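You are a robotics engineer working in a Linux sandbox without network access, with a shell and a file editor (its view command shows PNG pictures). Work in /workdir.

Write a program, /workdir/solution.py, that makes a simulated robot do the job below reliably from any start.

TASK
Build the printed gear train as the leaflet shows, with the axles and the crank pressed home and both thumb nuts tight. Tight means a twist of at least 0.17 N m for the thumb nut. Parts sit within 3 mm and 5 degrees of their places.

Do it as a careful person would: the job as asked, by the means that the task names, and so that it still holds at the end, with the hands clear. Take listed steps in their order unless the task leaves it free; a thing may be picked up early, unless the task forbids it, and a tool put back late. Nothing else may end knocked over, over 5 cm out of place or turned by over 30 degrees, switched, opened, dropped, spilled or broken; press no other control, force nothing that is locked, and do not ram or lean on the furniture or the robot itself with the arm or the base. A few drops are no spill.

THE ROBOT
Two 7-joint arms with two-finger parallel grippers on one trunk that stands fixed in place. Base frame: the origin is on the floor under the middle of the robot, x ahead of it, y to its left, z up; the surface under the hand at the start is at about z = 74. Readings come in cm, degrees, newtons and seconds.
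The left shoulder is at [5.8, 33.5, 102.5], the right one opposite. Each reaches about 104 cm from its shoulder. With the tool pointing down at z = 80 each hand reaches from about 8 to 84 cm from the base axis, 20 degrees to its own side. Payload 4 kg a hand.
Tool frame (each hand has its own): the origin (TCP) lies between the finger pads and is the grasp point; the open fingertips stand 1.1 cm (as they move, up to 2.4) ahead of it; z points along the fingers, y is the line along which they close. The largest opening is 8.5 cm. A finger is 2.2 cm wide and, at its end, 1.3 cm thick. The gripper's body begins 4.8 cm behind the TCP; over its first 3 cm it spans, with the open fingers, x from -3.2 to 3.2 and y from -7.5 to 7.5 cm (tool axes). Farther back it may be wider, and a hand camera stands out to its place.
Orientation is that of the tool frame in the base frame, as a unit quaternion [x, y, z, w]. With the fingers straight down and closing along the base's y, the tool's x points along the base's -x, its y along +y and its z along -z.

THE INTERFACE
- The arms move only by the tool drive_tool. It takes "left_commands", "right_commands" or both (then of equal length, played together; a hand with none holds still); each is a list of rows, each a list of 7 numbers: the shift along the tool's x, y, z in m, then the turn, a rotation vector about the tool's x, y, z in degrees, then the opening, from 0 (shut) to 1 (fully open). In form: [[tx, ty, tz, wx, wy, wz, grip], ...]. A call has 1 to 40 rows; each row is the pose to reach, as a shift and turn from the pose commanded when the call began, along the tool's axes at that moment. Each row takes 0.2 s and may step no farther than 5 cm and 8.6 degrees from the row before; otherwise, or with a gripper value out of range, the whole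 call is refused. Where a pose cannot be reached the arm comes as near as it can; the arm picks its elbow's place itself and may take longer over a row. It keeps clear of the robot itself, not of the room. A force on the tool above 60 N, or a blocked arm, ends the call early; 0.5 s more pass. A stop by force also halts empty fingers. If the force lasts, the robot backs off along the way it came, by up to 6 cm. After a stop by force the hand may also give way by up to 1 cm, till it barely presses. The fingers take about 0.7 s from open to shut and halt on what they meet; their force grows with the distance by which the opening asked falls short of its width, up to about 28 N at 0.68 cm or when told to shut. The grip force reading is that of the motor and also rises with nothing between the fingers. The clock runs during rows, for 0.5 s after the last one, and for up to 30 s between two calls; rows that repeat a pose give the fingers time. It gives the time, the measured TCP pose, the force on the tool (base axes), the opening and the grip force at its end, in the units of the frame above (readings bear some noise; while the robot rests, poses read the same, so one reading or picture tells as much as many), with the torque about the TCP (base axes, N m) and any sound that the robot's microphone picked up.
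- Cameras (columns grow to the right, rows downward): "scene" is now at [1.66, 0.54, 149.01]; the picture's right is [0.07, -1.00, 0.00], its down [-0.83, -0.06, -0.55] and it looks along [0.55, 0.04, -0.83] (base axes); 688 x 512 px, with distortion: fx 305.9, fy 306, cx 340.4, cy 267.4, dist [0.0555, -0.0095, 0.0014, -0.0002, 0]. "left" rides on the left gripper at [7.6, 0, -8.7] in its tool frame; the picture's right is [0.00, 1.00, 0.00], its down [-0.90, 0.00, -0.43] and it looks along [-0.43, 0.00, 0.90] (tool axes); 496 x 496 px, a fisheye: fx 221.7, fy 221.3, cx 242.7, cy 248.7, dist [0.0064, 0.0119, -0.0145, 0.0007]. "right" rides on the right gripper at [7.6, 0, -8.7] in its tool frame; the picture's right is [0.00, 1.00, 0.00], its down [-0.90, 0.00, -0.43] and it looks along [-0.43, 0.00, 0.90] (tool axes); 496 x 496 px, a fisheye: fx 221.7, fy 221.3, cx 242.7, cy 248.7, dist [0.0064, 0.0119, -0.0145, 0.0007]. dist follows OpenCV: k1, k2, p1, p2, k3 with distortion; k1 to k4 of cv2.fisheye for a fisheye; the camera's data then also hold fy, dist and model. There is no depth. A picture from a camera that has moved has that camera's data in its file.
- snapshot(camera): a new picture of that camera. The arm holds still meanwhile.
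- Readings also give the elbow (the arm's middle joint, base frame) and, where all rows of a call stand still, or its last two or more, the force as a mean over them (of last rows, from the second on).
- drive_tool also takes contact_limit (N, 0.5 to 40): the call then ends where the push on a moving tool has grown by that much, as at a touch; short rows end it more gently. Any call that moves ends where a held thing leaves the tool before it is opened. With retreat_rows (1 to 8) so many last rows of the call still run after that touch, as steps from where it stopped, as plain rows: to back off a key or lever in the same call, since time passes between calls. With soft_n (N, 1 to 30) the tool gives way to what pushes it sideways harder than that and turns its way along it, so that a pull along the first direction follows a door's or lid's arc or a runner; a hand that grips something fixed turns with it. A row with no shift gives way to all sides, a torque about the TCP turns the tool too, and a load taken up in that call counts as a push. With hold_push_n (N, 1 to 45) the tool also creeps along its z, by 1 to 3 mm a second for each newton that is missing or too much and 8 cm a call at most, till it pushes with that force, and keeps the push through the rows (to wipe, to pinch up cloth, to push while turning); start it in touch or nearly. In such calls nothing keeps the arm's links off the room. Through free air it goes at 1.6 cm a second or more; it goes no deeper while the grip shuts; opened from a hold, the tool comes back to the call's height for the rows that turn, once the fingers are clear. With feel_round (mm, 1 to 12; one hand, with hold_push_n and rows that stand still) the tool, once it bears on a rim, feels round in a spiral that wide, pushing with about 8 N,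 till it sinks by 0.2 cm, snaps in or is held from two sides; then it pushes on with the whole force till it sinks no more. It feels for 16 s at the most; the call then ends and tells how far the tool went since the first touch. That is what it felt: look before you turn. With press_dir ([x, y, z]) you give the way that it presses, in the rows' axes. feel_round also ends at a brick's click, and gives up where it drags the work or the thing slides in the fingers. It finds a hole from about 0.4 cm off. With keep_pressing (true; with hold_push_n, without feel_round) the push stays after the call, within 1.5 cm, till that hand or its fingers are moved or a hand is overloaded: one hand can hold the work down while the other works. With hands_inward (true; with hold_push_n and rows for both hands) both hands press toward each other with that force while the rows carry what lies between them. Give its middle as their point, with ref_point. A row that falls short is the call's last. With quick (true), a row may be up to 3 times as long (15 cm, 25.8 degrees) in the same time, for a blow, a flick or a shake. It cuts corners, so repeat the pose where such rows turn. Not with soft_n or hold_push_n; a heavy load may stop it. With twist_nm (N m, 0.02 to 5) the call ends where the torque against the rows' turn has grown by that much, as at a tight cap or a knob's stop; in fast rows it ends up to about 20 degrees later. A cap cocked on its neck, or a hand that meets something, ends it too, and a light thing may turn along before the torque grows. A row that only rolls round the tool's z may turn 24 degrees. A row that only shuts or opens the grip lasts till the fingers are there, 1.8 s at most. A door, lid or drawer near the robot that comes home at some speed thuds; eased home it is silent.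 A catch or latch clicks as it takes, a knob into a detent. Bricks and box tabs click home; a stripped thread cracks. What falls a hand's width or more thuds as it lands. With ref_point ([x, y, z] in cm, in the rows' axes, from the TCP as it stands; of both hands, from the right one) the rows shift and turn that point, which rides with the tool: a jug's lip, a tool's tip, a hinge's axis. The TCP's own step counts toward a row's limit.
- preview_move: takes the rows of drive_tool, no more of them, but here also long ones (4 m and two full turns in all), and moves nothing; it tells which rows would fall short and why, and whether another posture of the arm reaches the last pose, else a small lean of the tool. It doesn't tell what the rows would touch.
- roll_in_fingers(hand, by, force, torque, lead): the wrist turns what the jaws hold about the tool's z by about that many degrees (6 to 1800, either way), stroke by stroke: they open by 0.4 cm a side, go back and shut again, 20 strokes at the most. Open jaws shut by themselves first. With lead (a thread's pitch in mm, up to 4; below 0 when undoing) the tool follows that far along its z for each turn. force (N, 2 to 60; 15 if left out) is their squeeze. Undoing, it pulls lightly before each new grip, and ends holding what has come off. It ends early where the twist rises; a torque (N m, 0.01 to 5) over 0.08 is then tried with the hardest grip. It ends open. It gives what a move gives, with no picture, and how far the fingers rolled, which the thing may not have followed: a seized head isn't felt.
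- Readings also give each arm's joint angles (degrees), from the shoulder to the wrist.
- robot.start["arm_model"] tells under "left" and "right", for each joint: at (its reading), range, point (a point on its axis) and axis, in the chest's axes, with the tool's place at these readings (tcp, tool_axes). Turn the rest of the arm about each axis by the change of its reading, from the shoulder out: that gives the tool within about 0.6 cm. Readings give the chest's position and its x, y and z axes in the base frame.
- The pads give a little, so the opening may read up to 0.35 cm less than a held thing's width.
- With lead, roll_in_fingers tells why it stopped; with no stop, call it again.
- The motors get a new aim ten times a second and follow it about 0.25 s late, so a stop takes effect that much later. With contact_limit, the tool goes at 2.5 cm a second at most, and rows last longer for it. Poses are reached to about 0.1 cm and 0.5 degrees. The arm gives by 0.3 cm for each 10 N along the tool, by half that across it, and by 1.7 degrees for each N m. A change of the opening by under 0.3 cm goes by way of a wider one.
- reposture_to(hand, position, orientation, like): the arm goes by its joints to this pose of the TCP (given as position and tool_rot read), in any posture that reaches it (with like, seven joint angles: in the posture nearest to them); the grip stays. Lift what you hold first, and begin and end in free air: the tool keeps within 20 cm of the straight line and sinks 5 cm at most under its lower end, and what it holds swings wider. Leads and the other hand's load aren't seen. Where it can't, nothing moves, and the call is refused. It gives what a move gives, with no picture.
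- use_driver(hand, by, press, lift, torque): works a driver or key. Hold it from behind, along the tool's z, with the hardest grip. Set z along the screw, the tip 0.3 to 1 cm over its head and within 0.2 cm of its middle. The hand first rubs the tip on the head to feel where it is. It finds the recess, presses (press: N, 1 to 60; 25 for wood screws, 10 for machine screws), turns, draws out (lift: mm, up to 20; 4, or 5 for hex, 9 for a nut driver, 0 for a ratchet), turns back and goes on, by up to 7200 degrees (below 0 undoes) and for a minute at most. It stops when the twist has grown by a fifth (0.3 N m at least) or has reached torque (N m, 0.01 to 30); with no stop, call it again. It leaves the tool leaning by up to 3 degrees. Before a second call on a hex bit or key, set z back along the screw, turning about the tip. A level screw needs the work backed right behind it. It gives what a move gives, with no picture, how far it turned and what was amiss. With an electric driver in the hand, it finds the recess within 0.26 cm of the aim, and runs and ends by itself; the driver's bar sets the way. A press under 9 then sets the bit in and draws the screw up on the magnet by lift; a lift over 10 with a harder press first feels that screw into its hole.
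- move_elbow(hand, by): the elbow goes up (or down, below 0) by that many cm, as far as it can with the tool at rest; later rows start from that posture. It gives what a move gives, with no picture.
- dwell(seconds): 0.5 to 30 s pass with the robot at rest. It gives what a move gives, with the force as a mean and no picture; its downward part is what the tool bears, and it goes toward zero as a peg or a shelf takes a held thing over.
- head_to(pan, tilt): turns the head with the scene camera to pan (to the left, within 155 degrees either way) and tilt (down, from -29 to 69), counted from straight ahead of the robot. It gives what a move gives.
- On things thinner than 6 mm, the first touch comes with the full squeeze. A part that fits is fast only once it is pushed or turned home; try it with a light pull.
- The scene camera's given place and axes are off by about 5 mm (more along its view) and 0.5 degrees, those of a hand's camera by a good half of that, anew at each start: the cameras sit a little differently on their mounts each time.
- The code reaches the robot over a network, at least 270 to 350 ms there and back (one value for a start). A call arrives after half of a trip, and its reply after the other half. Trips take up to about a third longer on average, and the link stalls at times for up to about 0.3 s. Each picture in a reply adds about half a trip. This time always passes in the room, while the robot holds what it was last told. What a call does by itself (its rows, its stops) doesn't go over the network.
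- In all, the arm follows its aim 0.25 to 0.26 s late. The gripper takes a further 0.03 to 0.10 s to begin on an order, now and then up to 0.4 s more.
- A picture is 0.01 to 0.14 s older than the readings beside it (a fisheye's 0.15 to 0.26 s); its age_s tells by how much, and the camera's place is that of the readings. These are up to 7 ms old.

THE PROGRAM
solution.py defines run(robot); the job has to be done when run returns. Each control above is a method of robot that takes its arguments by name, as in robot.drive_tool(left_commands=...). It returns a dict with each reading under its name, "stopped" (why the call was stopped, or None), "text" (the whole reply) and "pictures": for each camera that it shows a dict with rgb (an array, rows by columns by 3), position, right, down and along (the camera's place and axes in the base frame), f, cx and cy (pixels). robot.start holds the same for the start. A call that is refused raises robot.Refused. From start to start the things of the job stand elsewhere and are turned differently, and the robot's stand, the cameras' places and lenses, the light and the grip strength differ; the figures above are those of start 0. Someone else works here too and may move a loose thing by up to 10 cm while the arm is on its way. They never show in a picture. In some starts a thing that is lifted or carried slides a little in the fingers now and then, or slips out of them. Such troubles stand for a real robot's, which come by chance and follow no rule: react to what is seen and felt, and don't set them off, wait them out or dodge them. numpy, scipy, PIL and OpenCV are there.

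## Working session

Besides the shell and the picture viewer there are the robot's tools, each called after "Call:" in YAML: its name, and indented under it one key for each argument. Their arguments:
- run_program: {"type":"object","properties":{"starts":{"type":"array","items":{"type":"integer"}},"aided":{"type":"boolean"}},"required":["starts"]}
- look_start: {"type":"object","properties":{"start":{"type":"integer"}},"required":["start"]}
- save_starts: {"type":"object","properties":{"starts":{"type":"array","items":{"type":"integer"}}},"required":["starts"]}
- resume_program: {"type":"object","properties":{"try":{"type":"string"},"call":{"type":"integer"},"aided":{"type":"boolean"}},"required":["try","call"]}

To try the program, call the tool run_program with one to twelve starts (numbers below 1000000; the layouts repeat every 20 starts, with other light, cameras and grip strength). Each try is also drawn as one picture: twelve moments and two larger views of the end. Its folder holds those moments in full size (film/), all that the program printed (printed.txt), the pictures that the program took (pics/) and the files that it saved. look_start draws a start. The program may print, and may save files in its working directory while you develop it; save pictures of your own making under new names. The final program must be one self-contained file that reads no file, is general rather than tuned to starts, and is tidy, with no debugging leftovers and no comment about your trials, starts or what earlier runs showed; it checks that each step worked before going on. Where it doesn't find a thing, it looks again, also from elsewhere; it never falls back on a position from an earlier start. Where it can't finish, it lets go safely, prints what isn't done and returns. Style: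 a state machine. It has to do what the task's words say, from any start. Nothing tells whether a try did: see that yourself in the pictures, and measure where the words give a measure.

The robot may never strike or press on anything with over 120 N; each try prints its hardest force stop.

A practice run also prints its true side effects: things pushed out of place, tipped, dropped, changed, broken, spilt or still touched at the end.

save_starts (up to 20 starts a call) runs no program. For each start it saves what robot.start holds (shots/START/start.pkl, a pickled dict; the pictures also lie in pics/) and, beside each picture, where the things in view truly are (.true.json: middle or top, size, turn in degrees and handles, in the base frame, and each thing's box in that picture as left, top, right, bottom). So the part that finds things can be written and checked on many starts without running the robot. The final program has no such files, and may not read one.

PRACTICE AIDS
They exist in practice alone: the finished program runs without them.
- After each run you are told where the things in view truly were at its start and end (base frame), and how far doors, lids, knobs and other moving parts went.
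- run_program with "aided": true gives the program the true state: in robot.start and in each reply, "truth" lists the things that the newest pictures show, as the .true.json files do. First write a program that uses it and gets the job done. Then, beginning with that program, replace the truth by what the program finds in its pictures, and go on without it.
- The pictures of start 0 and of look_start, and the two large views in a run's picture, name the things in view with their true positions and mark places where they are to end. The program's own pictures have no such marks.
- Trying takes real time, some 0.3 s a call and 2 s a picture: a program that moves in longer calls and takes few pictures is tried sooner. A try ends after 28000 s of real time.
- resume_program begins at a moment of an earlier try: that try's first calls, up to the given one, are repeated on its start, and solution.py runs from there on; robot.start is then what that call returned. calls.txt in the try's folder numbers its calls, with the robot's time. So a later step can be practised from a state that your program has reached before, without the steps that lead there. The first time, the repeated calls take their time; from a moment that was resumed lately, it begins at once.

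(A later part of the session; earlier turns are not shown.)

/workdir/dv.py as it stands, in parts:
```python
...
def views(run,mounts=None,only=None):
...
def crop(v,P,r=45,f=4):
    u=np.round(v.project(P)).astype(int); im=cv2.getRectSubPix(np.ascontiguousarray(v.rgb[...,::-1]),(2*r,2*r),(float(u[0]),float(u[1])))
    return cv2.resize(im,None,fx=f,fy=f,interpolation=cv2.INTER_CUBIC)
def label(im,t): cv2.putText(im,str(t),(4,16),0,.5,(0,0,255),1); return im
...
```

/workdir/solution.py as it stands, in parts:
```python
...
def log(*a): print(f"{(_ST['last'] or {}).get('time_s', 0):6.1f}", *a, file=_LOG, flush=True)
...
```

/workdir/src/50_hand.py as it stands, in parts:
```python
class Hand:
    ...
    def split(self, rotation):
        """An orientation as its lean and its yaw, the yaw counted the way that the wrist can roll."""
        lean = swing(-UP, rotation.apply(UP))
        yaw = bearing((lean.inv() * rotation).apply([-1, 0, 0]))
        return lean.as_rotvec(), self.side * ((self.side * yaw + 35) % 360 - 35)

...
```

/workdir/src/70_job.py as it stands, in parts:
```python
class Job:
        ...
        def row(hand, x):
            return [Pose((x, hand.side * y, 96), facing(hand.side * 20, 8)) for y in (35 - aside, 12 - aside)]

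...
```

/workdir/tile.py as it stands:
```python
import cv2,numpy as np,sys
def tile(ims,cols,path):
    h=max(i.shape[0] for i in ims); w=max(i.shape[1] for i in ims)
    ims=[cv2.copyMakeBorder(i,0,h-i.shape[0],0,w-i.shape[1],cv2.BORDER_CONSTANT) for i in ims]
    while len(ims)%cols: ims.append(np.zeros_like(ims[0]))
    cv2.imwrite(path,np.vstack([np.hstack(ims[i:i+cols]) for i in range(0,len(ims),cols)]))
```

```bash
cd /workdir && cat > lg.sh <<'EOF'
#!/bin/bash
# lg.sh RUN [from-time] [to-time] [width]
d=$(ls -d runs/$1* | head -1)
sed -E "s/  +/ /g; s/\[ /[/g; s/ q \[[^]]*\]//; s/[a-z]* tool \(row[^)]*\): //; s/the force on the tool changed by as much as was asked[^[]*/TOUCH /; s/it sank and bears again[^[]*/SANK /; s/the (left|right) tool went since the first touch: //; s/'contact_limit'/cl/; s/'hold_push_n'/push/; s/'feel_round'/feel/" $d/log.txt | awk -v a=${2:-0} -v b=${3:-99999} '($1+0)>=a && ($1+0)<=b' | cut -c1-${4:-260}
EOF
chmod +x lg.sh; ./lg.sh 014 | grep -v snap | head -150
```

```text
 0.0 == prepare 
 2.3 l reposture_to {'position': [np.float64(46.0), np.float64(46.0), np.float64(98.0)], 'orientation': [np.float64(-0.3826834323650898), np.float64(0.9238795325112867), np.float64(0.0), np.float64(0.0)], 'like': [-48.0, 28.0, -48.0, 92.0, 22.0, 70.0, 132.0]} 
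 5.7 r reposture_to {'position': [np.float64(46.0), np.float64(-46.0), np.float64(98.0)], 'orientation': [np.float64(0.3826834323650898), np.float64(0.9238795325112867), np.float64(0.0), np.float64(0.0)], 'like': [-48.0, 28.0, -48.0, 92.0, 22.0, 70.0, 132.0]} 
 5.7 == survey 
 7.7 l 6 [44.9 35.14 96.05] F [-1. 0.3 0.3] w 8.53 
 10.6 l 7 [45.07 11.85 95.85] F [0. -0.4 0.1] w 8.53 
 13.9 l 9 [45.99 45.93 97.94] F [-0.2 0.3 -0.2] w 8.53 
 15.9 r 6 [44.92 -34.99 96.06] F [-0.1 -0.3 -0.3] w 8.52 
 18.8 r 7 [45.01 -11.97 96.12] F [-0.3 -0.1 0.4] w 8.52 
 22.9 r 8 [63.62 -35.03 95.99] F [0.2 -1. 0.6] w 8.52 
 25.8 r 7 [63.58 -12. 95.84] F [0.6 0.3 0.4] w 8.52 
 28.8 r 7 [45.85 3.39 89.34] F [0.9 0.6 -0.7] w 8.52 
 31.1 r 4 [49.78 2.09 88.89] F [0.6 0.3 0.5] w 8.52 
 35.0 r 12 [40.08 -2.28 88.94] F [-0.9 0.3 -0.4] w 8.52 
 38.9 r 12 [35.43 7.44 89.03] F [0.7 0.3 -1.3] w 8.52 
 41.2 r 4 [32.91 8.33 89.02] F [0.5 1. 0. ] w 8.52 
 47.4 r 23 [46.02 -46.03 97.95] F [-0.4 -0.1 0.2] w 8.52 
 49.5 l 6 [63.75 34.99 95.84] F [-0.4 0. -0.3] w 8.53 
 52.5 l 7 [63.73 11.98 96.04] F [0. 0.1 -0.1] w 8.53 
 55.2 l 6 [45.97 6.05 89.03] F [0.6 0. 0.2] w 8.53 
 57.5 l 4 [49.65 7.31 89.04] F [-0.2 -0.9 0. ] w 8.53 
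 61.4 l 12 [40.08 12.05 89.08] F [-0.1 0.8 0.1] w 8.53 
 65.3 l 12 [35.52 2.27 89.04] F [0.5 0.9 -0.4] w 8.53 
 67.8 l 4 [32.78 1.32 89.09] F [0.2 0. -0.1] w 8.53 
 67.8 base [42.83 4.7 74. ] -89.87 mounts [-0.19 -0.08 0.34 -0.27 0.2 -0.15] [0.07 -0.27 -0.12 0. -0.02 0.25]
 67.8 axle 1 (array([59.17, 16.62, 74.5 ]), 0, 0) 
 67.8 axle 2 (array([59.13, 13.02, 74.5 ]), 0, 0) 
 67.8 axle 3 (array([59.1 , 9.42, 74.5 ]), 0, 0) 
 67.8 axle 4 (array([59.06, 5.83, 74.5 ]), 0, 0) 
 67.8 axle 5 (array([59.03, 2.23, 74.5 ]), 0, 0) 
 67.8 green spacer (array([40.86, -25.97, 74. ]), 0, 0) 0.6992400552444157
 67.8 blue spacer (array([39.34, 25.38, 74. ]), 0, 0) 0.8495308029983065
 67.8 purple spacer (array([50.39, -19.52, 74. ]), 0, 0) 0.7510969574907954
 67.8 pinion (array([46.16, 36.4 , 74. ]), 0, 0) 0.8267064960447407
 67.8 yellow gear (array([41.11, -18.21, 74. ]), 0, 0) 0.8736926987564883
 67.8 green gear (array([47.37, 27.4 , 74. ]), 0, 0) 0.8748351383870457
 67.8 blue gear (array([57.18, -28.86, 74. ]), 0, 0) 0.8540645654624627
 67.8 output gear (array([56.81, 27.5 , 74. ]), 0, 0) 0.8679302432596636
 67.8 pillar 1 (array([50.48, 18.98, 74. ]), 0, 0) 0.8536039628234176
 67.8 pillar 2 (array([64.84, 25.92, 74. ]), 0, 0) 0.8050575899811694
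 67.8 bridge (array([64.14, 3.57, 75.58]), 0, -91) 
 67.8 thumb nut 1 (array([51.06, -0.99, 74. ]), 0, 0) 0.9120794170898915
 67.8 thumb nut 2 (array([68.77, -16.97, 74. ]), 0, 0) 0.8431986052598092
 67.8 crank (array([64.44, -24.15, 74. ]), 0, 11) 0.7831519619323815
 67.8 cpu 25.7
 67.8 == choose 
 67.8 == find axle 1
 95.0 l 18 [59.07 25.76 85.97] F [0.3 -0.4 -0.3] w 2.16 
 95.0 found [59.11 16.64 77.4 ] 0.0 0.0 true ([59.1, 16.7, 77.4], None)
 95.0 == pick axle 1
 97.9 l 6 [59.01 16.73 84.04] F [0.2 0.4 -1.2] w 2.16 
 99.0 l 1 [59.12 16.61 84.04] F [1.2 -0.3 0. ] w 2.16 
 101.7 l 9 {cl: 4} [59.23 16.59 80.78] F [1. -0.4 0.2] w 2.16 
 103.2 l 2 [59.2 16.59 80.82] F [-0.2 0.1 -0.2] w 0.77 
 104.6 l 3 {cl: 12} [59.25 16.49 82.35] F [-0.2 0.5 0.7] w 0.77 
 104.6 == offer axle 1
 107.3 l 9 [42.74 21.29 89.52] F [0.4 0. -0.5] w 0.77 
 110.7 l 9 [42.87 12.13 82.78] F [0.3 -1.2 0.2] w 0.77 
 111.8 l 1 [42.86 12.13 82.79] F [0.3 0.4 0.5] w 0.77 
 112.9 l 1 [42.85 12.02 82.67] F [-0.4 -0.5 0.3] w 0.77 
 114.0 l 1 [42.85 12.03 82.67] F [0.2 -0.1 -0.6] w 0.77 
 115.1 l 1 [42.75 12.02 82.68] F [-0.2 -0.4 -0.1] w 0.77 
 116.2 l 1 [42.76 12.13 82.75] F [-0.4 0. -0.4] w 0.77 
 116.2 base [42.81 4.66 74. ] -89.94 true ([42.8, 4.7, 77.9], None) held [-0.09 0. 6.28] [-127.03 127.21 -0.36] lean [0. 0. 57.3] goal [42.81 12.1 81.23]
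 116.2 == fit axle 1
 116.2 == fit_axle axle 1
 118.9 l 10 {cl: 3} [42.78 12.16 82.03] F [0. 1.4 0.6] w 0.77 stopped in row 9 (left hand): TOUCH 
 122.6 == check axle 1
 124.5 l 2 [42.76 12.09 81.33] F [0.6 -0.6 -0.7] w 1.89 
 126.2 l 4 [42.76 12.11 85.78] F [-0.5 0.2 0.1] w 1.89 
 126.2 == choose axle 1
 126.2 == find pinion
 129.6 l 9 [44.03 43.6 85.62] F [-0.1 0.6 -0.1] w 2.73 
 129.6 found [46.17 36.42 77. ] 0.0 0.0 true ([46.1, 36.4, 77.0], None)
 129.6 == pick pinion
 132.4 l 6 [46.18 36.46 83.85] F [0.4 0.3 0.4] w 2.73 
 135.9 l 10 {cl: 4} [46.28 36.4 80.15] F [0.4 0. 0.2] w 2.73 
 137.5 l 2 [46.29 36.41 80.2 ] F [0.1 -0.2 0.9] w 1.41 
 138.8 l 2 {cl: 12} [46.32 36.41 81.3 ] F [-1.1 -0.4 -0.2] w 1.41 
 138.8 == offer pinion
 141.7 l 10 [42.69 21.14 89.32] F [-0.3 0.4 0.9] w 1.41 
 144.8 l 7 [42.79 12.06 87.35] F [-0.4 -0.2 0. ] w 1.41 
 144.8 base [42.84 4.72 74. ] -89.91 true ([42.8, 4.7, 77.9], None) held [-0.05 0. 6.15] [142.76 -109.63 -0. ] lean [-0.43 -0.43 57.3 ] goal [42.78 12.12 82.1 ]
 144.8 == fit pinion
 144.8 == fit_loose pinion
 147.2 l 10 {cl: 2.5} [42.83 12.22 86.87] F [-0.2 -0.1 -0.6] w 1.41 stopped in row 8 (left hand): TOUCH 
 168.9 l 4 {push: 7, feel: 4} [42.83 12.33 82.11] F [-1.3 1.1 5.5] w 1.41 ['[0.02, 0.11, -0.07]']
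 168.9 == check pinion
 170.8 l 2 [42.82 12.33 82.1 ] F [1.2 -0.1 -0.6] w 2.47 
 172.5 l 4 [42.78 12.28 85.77] F [0.4 0.5 -0.6] w 2.47 
 172.5 == choose pinion
 172.5 == find pillar 1
 175.1 l 5 [50.52 26.61 85.76] F [-0.4 0. -0.5] w 2.97 
 175.1 found [50.42 19.02 75.9 ] 0.0 0.0 true ([50.4, 19.0, 75.9], None)
 175.1 == pick pillar 1
 178.1 l 7 [50.45 18.94 81.49] F [0.3 0.6 0.5] w 2.97 
 181.4 l 9 {cl: 4} [50.43 19.01 78.3 ] F [-0.2 0. -0.7] w 2.97 
 183.1 l 2 [50.41 19.01 78.3 ] F [0.2 -0.3 -0.8] w 1.57 
 184.4 l 2 {cl: 12} [50.4 18.97 79.28] F [-1. 0. -0.4] w 1.57 
 184.4 == offer pillar 1
 187.0 l 9 [42.78 25.79 87.49] F [-0.1 -0.2 -0.5] w 1.57 
 189.8 l 6 [42.62 16.6 86.6 ] F [0.6 -0.5 0.4] w 1.57 
 190.9 l 1 [42.73 16.64 86.69] F [-0.2 0.4 -0.5] w 1.57 
 190.9 base [42.78 4.63 74. ] -89.96 true ([42.8, 4.7, 77.9], None) held [-0.03 0. 4.3 ] [-126.95 127.13 -0.18] lean [0. 0. 57.3] goal [42.78 16.62 80.25]
 190.9 == fit pillar 1
 190.9 == fit_loose pillar 1
 193.4 l 10 {cl: 2.5} [42.81 16.63 86.15] F [0.4 -0.2 0.7] w 1.57 stopped in row 8 (left hand): TOUCH 
 200.9 l 4 {push: 7, feel: 4} [42.75 16.74 80.32] F [0.3 0.1 0.4] w 1.57 stopped in row 4 (left hand): SANK ['[-0.11, 0.1, -5.78]']
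 200.9 == check pillar 1
 202.4 l 2 [42.75 16.75 80.32] F [-0.1 0.1 -0.2] w 2.68 
 204.3 l 5 [42.75 16.82 85.75] F [0.3 -1. 0.1] w 2.68 
 204.3 == choose pillar 1
 204.3 == find pillar 2
 207.7 l 8 [64.86 33.58 85.75] F [-0.1 0.1 0.3] w 3.0 
 207.7 found [64.8 25.99 75.9 ] 0.0 0.0 true ([64.8, 25.9, 75.9], None)
 207.7 == pick pillar 2
 210.7 l 7 [64.74 25.87 81.57] F [0.5 0.5 -1. ] w 3.0 
 212.4 l 1 [64.74 25.97 81.58] F [0. 0.4 -0.2] w 3.0 
 215.1 l 9 {cl: 4} [64.9 25.94 78.25] F [0.2 -0.8 0. ] w 3.0 
 216.8 l 2 [64.89 25.94 78.25] F [-0.3 -0.5 0.6] w 1.55 
 218.2 l 2 {cl: 12} [64.91 25.94 79.24] F [0.7 -0.1 -0.7] w 1.55 
 218.2 == offer pillar 2
 221.9 l 14 [42.51 1.75 87.68] F [0.1 -1. -0.6] w 1.55 
 224.7 l 6 [42.96 -7.36 86.65] F [0.3 0.7 -0.6] w 1.55 
 225.8 l 1 [42.96 -7.36 86.67] F [0.7 0.8 -0.2] w 1.55 
 226.8 l 1 [42.98 -7.25 86.66] F [0.2 0. -1.1] w 1.55 
 227.9 l 1 [42.83 -7.28 86.63] F [-0.2 -0.4 -0.1] w 1.55 
 228.9 l 1 [42.84 -7.28 86.64] F [-1.3 -0.4 0.1] w 1.55 
 230.0 l 1 [42.95 -7.24 86.62] F [0.3 0.3 -0.2] w 1.55 
 230.0 base [42.88 4.76 74. ] -89.92 true ([42.8, 4.7, 77.9], None) held [-0.04 0. 4.25] [127.28 -127.28 -0.18] lean [0. 0. 57.3] goal [42.9 -7.28 80.2 ]
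 230.0 == fit pillar 2
 230.0 == fit_loose pillar 2
 232.7 l 10 {cl: 2.5} [42.88 -7.22 86.01] F [-0.2 0.5 -0.9] w 1.55 stopped in row 9 (left hand): TOUCH 
 239.2 l 4 {push: 7, feel: 4} [42.79 -7.3 80.25] F [0.5 0. 0.7] w 1.55 stopped in row 4 (left hand): SANK ['[-0.08, -0.04, -4.52]']
 239.2 == check pillar 2
 240.7 l 2 [42.79 -7.3 80.25] F [0.3 -0.2 0.2] w 2.68 
 242.6 l 5 [42.79 -7.4 85.83] F [0.5 -0.4 0.1] w 2.68 
 242.6 == choose pillar 2
 242.6 == find bridge
 246.0 l 8 [64.26 11.51 85.77] F [1.3 0. 0.2] w 3.61 
 248.1 l 3 [64.25 18.79 85.93] F [-0.1 -0.3 -0.2] w 3.61 
 248.1 found [64.17 3.62 75.99] 0.0 -90.8 true ([64.1, 3.6, 75.9], None)
 248.1 == pick bridge
 251.9 l 10 [64.24 -0.01 80.04] F [0.6 -0.2 -0.9] w 3.61 
 253.0 l 1 [64.13 -0. 80.07] F [0.6 0.3 -0.8] w 3.61 
 254.1 l 1 [64.03 0.05 80.07] F [0.2 0.5 -0.3] w 3.61 
 256.4 l 7 {cl: 4} [64.17 0.09 77.65] F [0.3 -0.3 0.9] w 3.61 
 258.1 l 2 [64.18 0.08 77.67] F [0.8 0.6 0. ] w 2.2 
 259.3 l 2 {cl: 12} [64.14 0.09 78.64] F [-0.1 0.3 -0.1] w 2.2 
 259.3 == offer bridge
```

View /workdir/runs/014_start0/film.png

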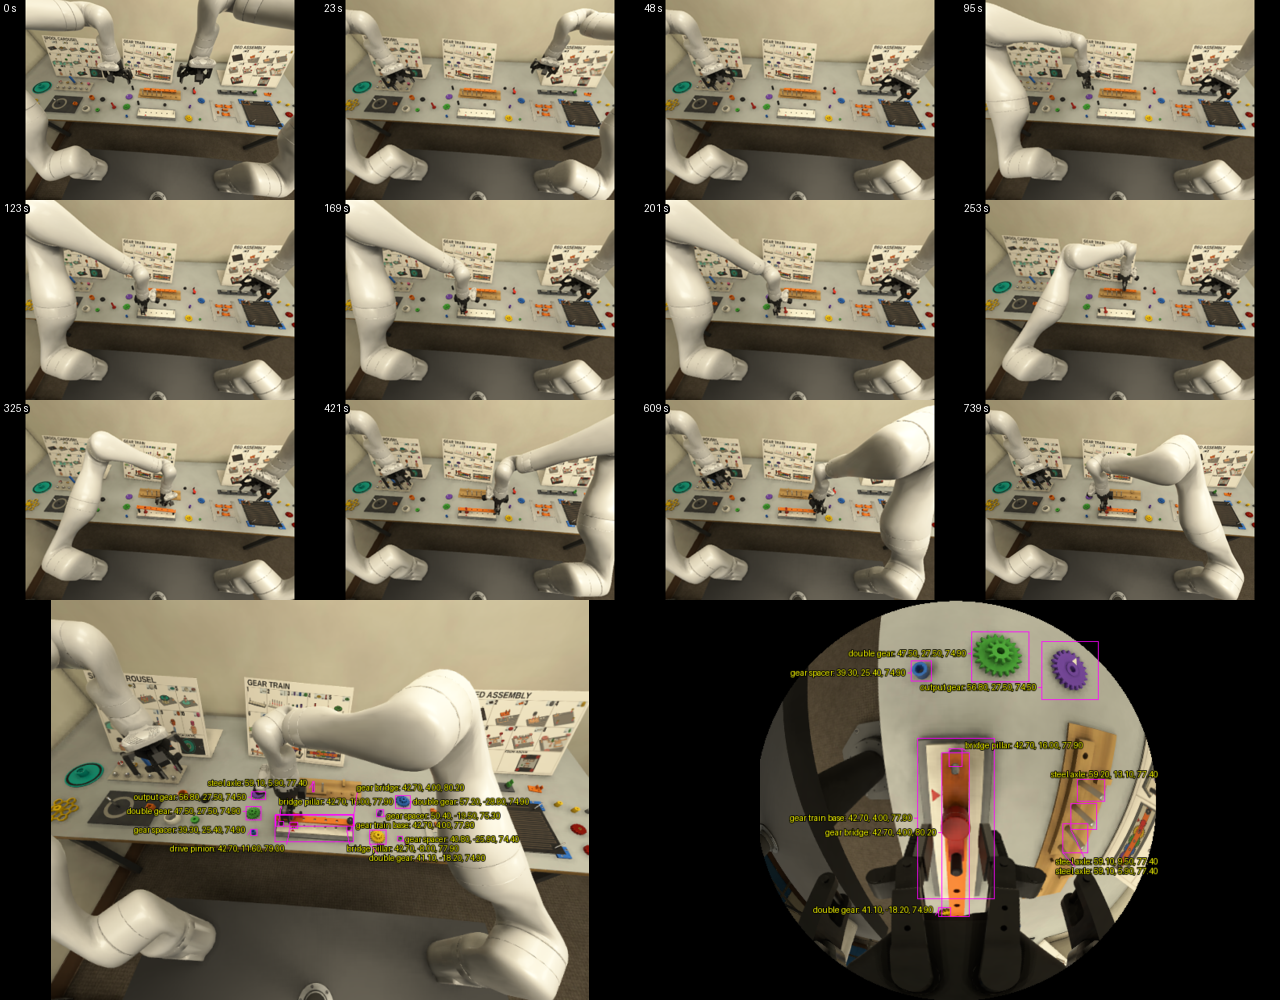

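```bash
cd /workdir && ./lg.sh 014 259 999 420 | grep -v "l 1 \|r 1 \|reposture" | sed -E 's/(left|right)_[a-z_ ]*: [^|]*\|//g; s/chest[^|]*\|//g'
```

```text
 259.3 l 2 {cl: 12} [64.14 0.09 78.64] F [-0.1 0.3 -0.1] w 2.2 
 259.3 == offer bridge
 262.4 l 10 [43. 4.89 86.01] F [-0.3 0.5 -0.3] w 2.2 
 262.4 snap 35 left offer bridge
 264.8 l 4 [42.72 1.27 84.6 ] F [-0.9 0. -0.3] w 2.2 
 265.9 base [42.84 4.71 74. ] -89.92 true ([42.8, 4.7, 77.9], None) held [-3.51 0. 2.06] [179.92 -0.67 0.48] lean [0. 0. 57.3] goal [42.82 1.21 81.83]
 265.9 == fit bridge
 265.9 == fit_bridge bridge
 268.2 l 11 {cl: 2.5} [42.79 1.14 84.06] F [-0.2 1.1 -0.9] w 2.2 stopped in row 7 (left hand): TOUCH 
 271.9 l 4 {push: 7, feel: 4} [42.8 1.11 82.91] F [0.3 -0.5 1.7] w 2.2 stopped in row 4 (left hand): SANK ['[-0.01, -0.02, -1.12]']
 271.9 gap 1.0810784067123935
 271.9 snap 36 left fit_bridge bridge
 274.0 l 11 {cl: 3.5} [42.84 1.12 82.9 ] F [-0.6 1.2 0.8] w 2.2 stopped in row 3 (left hand): TOUCH 
 274.0 gap 1.0710784067124026
 274.0 snap 37 left fit_bridge bridge
 292.1 l 4 {push: 10, feel: 4} [42.6 1.23 82.83] F [2. 1.2 8.5] w 2.2 ['[-0.25, 0.11, -0.05]']
 292.1 gap 1.0010784067123952
 293.7 l 9 {cl: 3.5} [42.61 1.25 82.89] F [1.3 -1.2 0.2] w 2.2 stopped in row 4 (left hand): TOUCH 
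 293.7 gap 1.0610784067123975
 293.7 snap 38 left fit_bridge bridge
 293.7 == check bridge
 295.8 l 2 [42.52 1.31 82.88] F [0.6 -0.2 -0.6] w 3.23 
 297.3 l 3 [42.66 1.27 85.76] F [0.1 0.6 -0.6] w 3.23 
 297.3 snap 39 left check bridge
 297.3 == choose bridge
 297.3 == find thumb nut 1
 300.7 l 9 [57.55 2.73 85.78] F [-0.1 0.2 0.6] w 3.65 
 300.7 snap 40 left find thumb nut 1
 303.4 l 6 [47.3 -1.52 86. ] F [0.2 0.8 -0.2] w 3.65 
 303.4 snap 41 left find thumb nut 1
 308.0 l 15 [51.85 -4.6 85.92] F [0.6 -0.3 0.1] w 3.65 
 308.0 snap 42 left find thumb nut 1
 312.4 l 15 [54.85 -0.32 86.02] F [-0.3 0.6 0. ] w 3.65 
 312.4 snap 43 left find thumb nut 1
 312.4 found [51.12 -0.93 74.6 ] 0.0 0.0 true None
 312.4 == pick thumb nut 1
 319.8 l 28 [51.16 -0.98 78.93] F [-0.4 0.1 -0.4] w 3.65 
 319.8 snap 44 left pick thumb nut 1
 322.7 l 7 {cl: 4} [51.13 -0.87 76.71] F [-0.5 -0.6 -1.4] w 3.65 
 324.4 l 2 [51.14 -0.87 76.73] F [1. 0.3 0.4] w 2.39 
 325.7 l 2 {cl: 12} [51.17 -0.94 77.6 ] F [-0.7 -0.5 -0.1] w 2.39 
 325.7 == offer thumb nut 1
 329.4 l 14 [42.59 25.74 85.78] F [-0.1 -0.9 -1.6] w 2.39 
 329.4 snap 45 left offer thumb nut 1
 332.4 l 6 [42.95 16.88 85.04] F [-0.2 1. 0. ] w 2.38 
 334.6 base [42.71 4.71 74. ] -90.29 true ([42.7, 4.7, 77.9], None) held [0.04 0. 2.71] [46.78 -173.81 -0.36] lean [0. 0. 57.3] goal [42.78 16.75 83.26]
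 334.6 == fit thumb nut 1
 334.6 == fit_nut thumb nut 1
 336.3 l 10 {cl: 2.5} [42.75 16.77 85.14] F [0.4 1. 0.9] w 2.38 stopped in row 4 (left hand): TOUCH 
 336.3 gap 1.88022710906121
 357.4 l roll_in_fingers {'by': 360, 'force': 15, 'torque': 0.22, 'lead': 1.0} [42.72 16.62 84.85] F [0. 0.4 0.3] w 0.01 the grip shut on nothing ['heard: thud', 'fingers rolled: 150.0', 'strokes: 2']
 357.4 gap 1.5902271090612037 0.06] |        head pan, tilt: [4.2, 56.5] | heard: thud | fingers rolled: 150.0 | strokes: 2 |
 357.4 snap 46 left fit_nut thumb nut 1
 360.4 l roll_in_fingers {'by': 720, 'force': 15, 'torque': 0.22, 'lead': 1.0} [42.72 16.62 84.85] F [0.1 0.2 0.1] w 0.01 the jaws are shut, and hold nothing ['fingers rolled: 0.0', 'strokes: 0']
 360.4 gap 1.5902271090612037 05, -0.08] |        head pan, tilt: [4.2, 56.5] | fingers rolled: 0.0 | strokes: 0 | stopped: the
 360.4 snap 47 left fit_nut thumb nut 1
 363.4 l roll_in_fingers {'by': 1800, 'force': 15, 'torque': 0.22, 'lead': 1.0} [42.72 16.62 84.85] F [0.5 -0.2 -0.4] w 0.01 the jaws are shut, and hold nothing ['fingers rolled: 0.0', 'strokes: 0']
 363.4 gap 1.5902271090612037 9, 0.18] |        head pan, tilt: [4.2, 56.5] | fingers rolled: 0.0 | strokes: 0 | stopped: the
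 363.4 snap 48 left fit_nut thumb nut 1
 366.4 l roll_in_fingers {'by': 1800, 'force': 15, 'torque': 0.22, 'lead': 1.0} [42.72 16.62 84.85] F [0.4 -0.1 -0.2] w 0.01 the jaws are shut, and hold nothing ['fingers rolled: 0.0', 'strokes: 0']
 366.4 gap 1.5902271090612037 6, -0.17] |        head pan, tilt: [4.2, 56.5] | fingers rolled: 0.0 | strokes: 0 | stopped: the
 366.4 snap 49 left fit_nut thumb nut 1
 369.5 l roll_in_fingers {'by': 1800, 'force': 15, 'torque': 0.22, 'lead': 1.0} [42.72 16.62 84.85] F [0. 0.3 0.1] w 0.01 the jaws are shut, and hold nothing ['fingers rolled: 0.0', 'strokes: 0']
 369.5 gap 1.5902271090612037 , -0.08] |        head pan, tilt: [4.2, 56.5] | fingers rolled: 0.0 | strokes: 0 | stopped: the
 369.5 snap 50 left fit_nut thumb nut 1
 369.5 == check thumb nut 1
 371.8 l 2 [42.72 16.62 84.85] F [-0.6 -0.6 -0.1] w 3.28 
 373.1 l 2 [42.64 16.57 85.77] F [-0.2 0.3 -1. ] w 3.28 
 373.1 snap 51 left check thumb nut 1
 373.1 == choose thumb nut 1
 373.1 == find thumb nut 2
 377.1 l 11 [46. 46.03 98. ] F [-0.9 0.5 -0.3] w 3.28 
 379.8 r 9 [68.78 -24.59 85.74] F [0.5 0.5 0.6] w 3.6 
 379.8 snap 52 right find thumb nut 2
 383.9 r 13 [65.12 -16.2 86.09] F [0.1 0.3 0.5] w 3.6 
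 383.9 snap 53 right find thumb nut 2
 388.4 r 15 [69.57 -13.21 85.97] F [0. 0.1 -0.7] w 3.6 
 388.4 snap 54 right find thumb nut 2
 392.9 r 14 [70.9 -17.34 86.04] F [-0.2 0.2 -0.5] w 3.6 
 392.9 snap 55 right find thumb nut 2
 397.3 r 14 [68.21 -20.69 85.96] F [-0.3 -0.1 0.9] w 3.6 
 397.3 snap 56 right find thumb nut 2
 397.3 found [68.88 -16.98 74.6 ] 0.0 0.0 true None
 397.3 == pick thumb nut 2
 403.4 r 23 [68.79 -17.44 86.03] F [0. 0.4 0.1] w 3.6 
 406.2 r 9 [68.92 -17. 78.84] F [-0.4 1.1 0.6] w 3.6 
 406.2 snap 57 right pick thumb nut 2
 409.1 r 7 {cl: 4} [68.87 -17. 76.68] F [0. -1. -0.9] w 3.6 
 410.6 r 2 [68.86 -16.99 76.67] F [0.1 -0.7 0.2] w 2.42 
 411.9 r 2 {cl: 12} [68.9 -17.04 77.7 ] F [-0.1 -0.3 0. ] w 2.42 
 411.9 == offer thumb nut 2
 415.4 r 12 [42.68 -16.31 85.94] F [-0.3 0.7 -1.1] w 2.42 
 415.4 snap 58 right offer thumb nut 2
 418.0 r 5 [42.68 -8.16 85.09] F [-0.3 -0.5 0.3] w 2.42 
 418.0 base [42.73 3.85 74. ] -90.1 true ([42.7, 4.1, 77.9], None) held [0.03 0. 2.68] [-127.38 -127.02 0. ] lean [0. 0. 57.3] goal [42.7 -8.18 83.23]
 418.0 == fit thumb nut 2
 418.0 == fit_nut thumb nut 2
 420.7 r 11 {cl: 2.5} [42.7 -8.26 84.56] F [0.1 -0.4 1.4] w 2.42 stopped in row 9 (right hand): TOUCH 
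 420.7 gap 1.3299926791767833
 425.5 r 4 {push: 4, feel: 3} [42.67 -8.01 83.86] F [-0.4 1.6 0. ] w 2.42 stopped in row 4 (right hand): SANK ['[-0.02, 0.22, -0.7]']
 425.5 gap 0.6299926791767804
 448.2 r roll_in_fingers {'by': 360, 'force': 15, 'torque': 0.22, 'lead': 1.0} [42.65 -7.95 83.78] F [0.2 0.1 -0.2] w 3.68 ['fingers rolled: 360.0', 'strokes: 3']
 448.2 gap 0.5499926791767821 : [0.2, 0.1, -0.2] |         head pan, tilt: [4.2, 56.5] | fi
 448.2 snap 59 right fit_nut thumb nut 2
 507.8 r roll_in_fingers {'by': 720, 'force': 15, 'torque': 0.22, 'lead': 1.0} [42.68 -7.99 83.64] F [0.1 0.4 -0.2] w 3.61 ['fingers rolled: 720.0', 'strokes: 6']
 507.8 gap 0.4099926791767815 1, 0.4, -0.2] |         head pan, tilt: [4.2, 56.5] | fi
 507.8 snap 60 right fit_nut thumb nut 2
 569.5 r roll_in_fingers {'by': 1800, 'force': 15, 'torque': 0.22, 'lead': 1.0} [42.68 -7.97 83.53] F [0.5 0.1 0.4] w 3.68 ['fingers rolled: 810.0', 'strokes: 6']
 569.5 gap 0.299992679176782 [0.5, 0.1, 0.4] |         head pan, tilt: [4.2, 56.5] | fing
 569.5 snap 61 right fit_nut thumb nut 2
 608.4 r roll_in_fingers {'by': 1800, 'force': 15, 'torque': 0.22, 'lead': 1.0} [42.65 -8. 83.51] F [-0.6 0.4 0.1] w 3.59 the twist at the wrist rose to the torque asked for ['fingers rolled: 270.0', 'strokes: 4']
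 608.4 gap 0.279992679176786 ment: [0.02, -0.02, 0.02] |       head pan, tilt: [4.2, 56.5] | fingers rolled: 270.0 | strokes: 4 | stopped: the twist at the wrist
 608.4 snap 62 right fit_nut thumb nut 2
 620.2 r roll_in_fingers {'by': 1800, 'force': 15, 'torque': 0.22, 'lead': 1.0} [42.66 -8.01 83.53] F [0.6 -0.2 -0.4] w 3.55 the twist at the wrist rose to the torque asked for ['fingers rolled: 1.0', 'strokes: 2']
 620.2 gap 0.299992679176782 _moment: [0.0, 0.01, -0.02] |       head pan, tilt: [4.2, 56.5] | fingers rolled: 1.0 | strokes: 2 | stopped: the twist at the wrist
 620.2 snap 63 right fit_nut thumb nut 2
 620.2 == check thumb nut 2
 622.6 r 2 [42.66 -8.01 83.52] F [0.8 -0.3 0. ] w 3.35 
 624.1 r 3 [42.59 -8.09 85.83] F [-0.3 0. -0.2] w 3.35 
 624.1 snap 64 right check thumb nut 2
 624.1 == choose thumb nut 2
 624.1 == find crank
 627.3 r 9 [56.95 -25.77 85.97] F [0.9 0.3 -0.6] w 3.7 
 627.3 snap 65 right find crank
 632.4 r 17 [63.8 -27.73 86.02] F [-0.1 0.3 -0.1] w 3.7 
 632.4 snap 66 right find crank
 636.9 r 15 [68.12 -24.67 85.96] F [0.1 -0.4 0.5] w 3.7 
 636.9 snap 67 right find crank
 641.3 r 15 [65.16 -20.46 86.02] F [0. 0.4 0.2] w 3.7 
 641.3 snap 68 right find crank
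 645.9 r 15 [60.66 -23.39 86.09] F [1. 0. 0.3] w 3.7 
 645.9 snap 69 right find crank
 645.9 found [64.47 -24.13 75.9 ] 0.0 10.9 true None
 645.9 == pick crank
 653.1 r 27 [64.54 -24.14 81.62] F [-0.7 0.5 -0.2] w 3.7 
 653.1 snap 70 right pick crank
 657.0 r 12 {cl: 4} [64.49 -24.09 76.61] F [0.7 0.1 -0.9] w 3.7 
 658.5 r 2 [64.48 -24.1 76.6 ] F [-0.4 -0.1 -0.1] w 2.38 
 659.8 r 2 {cl: 12} [64.45 -24.23 77.54] F [0.5 0.7 0. ] w 2.38 
 659.8 == set_down crank
 665.1 r 22 [66.49 -33.56 77.59] F [0.4 -0.5 -0.2] w 2.38 
 668.7 r 18 {cl: 2} [66.66 -33.55 76.58] F [-0.4 -0.4 -0.1] w 2.38 stopped in row 14 (right hand): TOUCH 
 670.2 r 2 [66.66 -33.56 76.58] F [-0.5 -0.1 0.4] w 3.51 
 672.7 r 8 [66.7 -33.48 85.84] F [-0.4 -0.4 -0.1] w 3.51 
 672.7 == find crank
 677.6 r 20 [66.57 -26.67 85.85] F [0. 0.1 0.6] w 3.79 
 679.1 r 3 [66.68 -26.01 85.79] F [0.3 -0.2 0.4] w 3.79 
 679.1 snap 71 right find crank
 681.9 r 5 [66.03 -37.29 85.99] F [0.4 0. -0.5] w 3.79 
 681.9 snap 72 right find crank
 686.1 r 14 [68.59 -33.87 85.95] F [-0.2 0.9 -0.1] w 3.79 
 686.1 snap 73 right find crank
 690.4 r 14 [67.31 -29.85 85.98] F [-0.1 -0.2 0. ] w 3.79 
 690.4 snap 74 right find crank
 694.9 r 15 [63.1 -32.8 86.1] F [0.2 0.6 0. ] w 3.79 
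 694.9 snap 75 right find crank
 694.9 found [66.72 -33.56 75.9 ] 0.0 89.8 true None
 694.9 == pick crank
 701.5 r 22 [65.35 -33.29 85.93] F [0.7 0.4 0.4] w 3.79 
 705.8 r 17 [66.86 -33.58 81.52] F [0.9 0.9 -0.6] w 3.79 
 705.8 snap 76 right pick crank
 710.8 r 12 {cl: 4} [66.65 -33.56 76.69] F [0.1 -1. 0.3] w 3.79 
 712.5 r 2 [66.65 -33.56 76.63] F [0.1 0.3 0.6] w 2.39 
 713.8 r 2 {cl: 12} [66.68 -33.56 77.71] F [-0.4 -0.6 -0.1] w 2.39 
 713.8 == offer crank
 719.7 r 25 [44.81 -1.09 85.85] F [0.9 -0.5 -0.5] w 2.39 
 721.2 r 3 [42.59 2.07 85.88] F [0.1 -0.4 0.3] w 2.39 
 721.2 snap 77 right offer crank
 724.1 r 6 [42.65 11.62 85.08] F [-0.1 -0.3 0.2] w 2.39 
 727.4 base [42.72 4.01 74. ] -90.18 true ([42.7, 4.0, 77.9], None) held [-0.19 0. 2.69] [-0.44 -179.84 -0. ] lean [0. 0. 57.3] goal [42.74 11.71 83.34]
 727.4 == fit crank
 727.4 == fit_crank crank
 730.6 r 11 {cl: 2.5} [42.69 11.68 84.43] F [0.3 -0.1 0.9] w 2.39 stopped in row 11 (right hand): TOUCH 
 730.6 gap 1.0905735691673473
 730.6 snap 78 right fit_crank crank
 734.8 r 4 {push: 15, feel: 4} [42.68 11.62 83.52] F [-0.8 -0.9 -0.4] w 2.39 stopped in row 4 (right hand): SANK ['[-0.04, -0.09, -0.91]', 'heard: snap']
 734.8 gap 0.18057356916733627
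 734.8 snap 79 right fit_crank crank
 734.8 == check crank
 736.9 r 2 [42.69 11.62 83.52] F [-1. -0.8 -0.3] w 3.48 
 738.4 r 3 [42.66 11.74 85.75] F [0. 0.1 0.3] w 3.48 
 738.4 snap 80 right check crank
 738.4 == choose crank
```

```bash
cd /workdir && cat >> dv.py <<'EOF'
def runviews(run,only=None):
    import re
    d=glob.glob(f'/workdir/runs/{run}*')[0]
    l=[x for x in open(d+'/log.txt') if 'mounts' in x]
    m=None
    if l:
        a=re.findall(r'\[([^\]]*)\]',l[0].split('mounts')[1]); m={h:np.array(x.split(),float) for h,x in zip(('left','right'),a)}
        if len(a)>2: m['bias']=np.array(a[2].split(),float)
    return views(d.split('/')[-1],m,(lambda i,p:i in only) if only is not None else None)
def sheet(ims,cols,name='a'):
    h=max(i.shape[0] for i in ims); w=max(i.shape[1] for i in ims); rows=-(-len(ims)//cols); S=np.zeros((rows*h,cols*w,3),np.uint8)
    for k,i in enumerate(ims): S[k//cols*h:k//cols*h+i.shape[0],k%cols*w:k%cols*w+i.shape[1]]=i
    cv2.imwrite(f'/workdir/v/{name}.png',S)
def whole(v,f=1): return label(cv2.resize(np.ascontiguousarray(v.rgb[...,::-1]),None,fx=f,fy=f,interpolation=cv2.INTER_AREA),f'{v.i} {v.tag}')
EOF
cat > t9.py <<'EOF'
from dv import *
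V=runviews('014')
for i in (35,36,37,38,39,40,45,46,51,58,59,63,64,77):
    print(i,V[i].tag,[(t['name'],t['centre'],t['size']) for t in V[i].truth if t['name'] in('gear bridge',) or 'nut' in t['name']])
ims=[label(crop(V[i],V[i].tool([0,0,2.5]),75,2.1),i) for i in (36,38,39,45,46,58,59,63,64,78,79,80)]
sheet(ims,4)
ims=[label(crop(V[i],np.array([51.1,-.95,74.6]),22,7),i) for i in (40,41,42,43)]+[label(crop(V[i],np.array([68.88,-16.98,74.6]),22,7),i) for i in (52,53,54,55)]+[label(crop(V[i],np.array([64.6,-24.1,75.6]),51,3),i) for i in (65,66,67,68)]
sheet(ims,4,'b')
EOF
python3 t9.py
```

```text
35 offer bridge [('gear bridge', [43.0, 8.4, 84.3], [26.2, 2.2, 0.8])]
36 fit_bridge bridge [('gear bridge', [42.8, 4.6, 81.5], [26.2, 2.2, 0.8])]
37 fit_bridge bridge [('gear bridge', [42.8, 4.6, 81.5], [26.2, 2.2, 0.8])]
38 fit_bridge bridge [('gear bridge', [42.6, 4.7, 81.6], [26.2, 2.2, 0.8])]
39 check bridge [('gear bridge', [42.6, 4.7, 81.5], [26.2, 2.2, 0.8])]
40 find thumb nut 1 [('gear bridge', [42.6, 4.7, 81.5], [26.2, 2.2, 0.8])]
45 offer thumb nut 1 [('gear bridge', [42.6, 4.7, 81.5], [26.2, 2.2, 0.8])]
46 fit_nut thumb nut 1 [('gear bridge', [42.7, 4.0, 80.2], [26.2, 2.2, 0.8])]
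51 check thumb nut 1 [('gear bridge', [42.7, 4.0, 80.2], [26.2, 2.2, 0.8])]
58 offer thumb nut 2 [('gear bridge', [42.7, 4.0, 80.2], [26.2, 2.2, 0.8])]
59 fit_nut thumb nut 2 [('gear bridge', [42.7, 4.0, 80.2], [26.2, 2.2, 0.8])]
63 fit_nut thumb nut 2 [('gear bridge', [42.7, 4.0, 80.2], [26.2, 2.2, 0.8])]
64 check thumb nut 2 [('gear bridge', [42.7, 4.0, 80.2], [26.2, 2.2, 0.8])]
77 offer crank [('gear bridge', [42.7, 4.0, 80.2], [26.2, 2.2, 0.8])]
```

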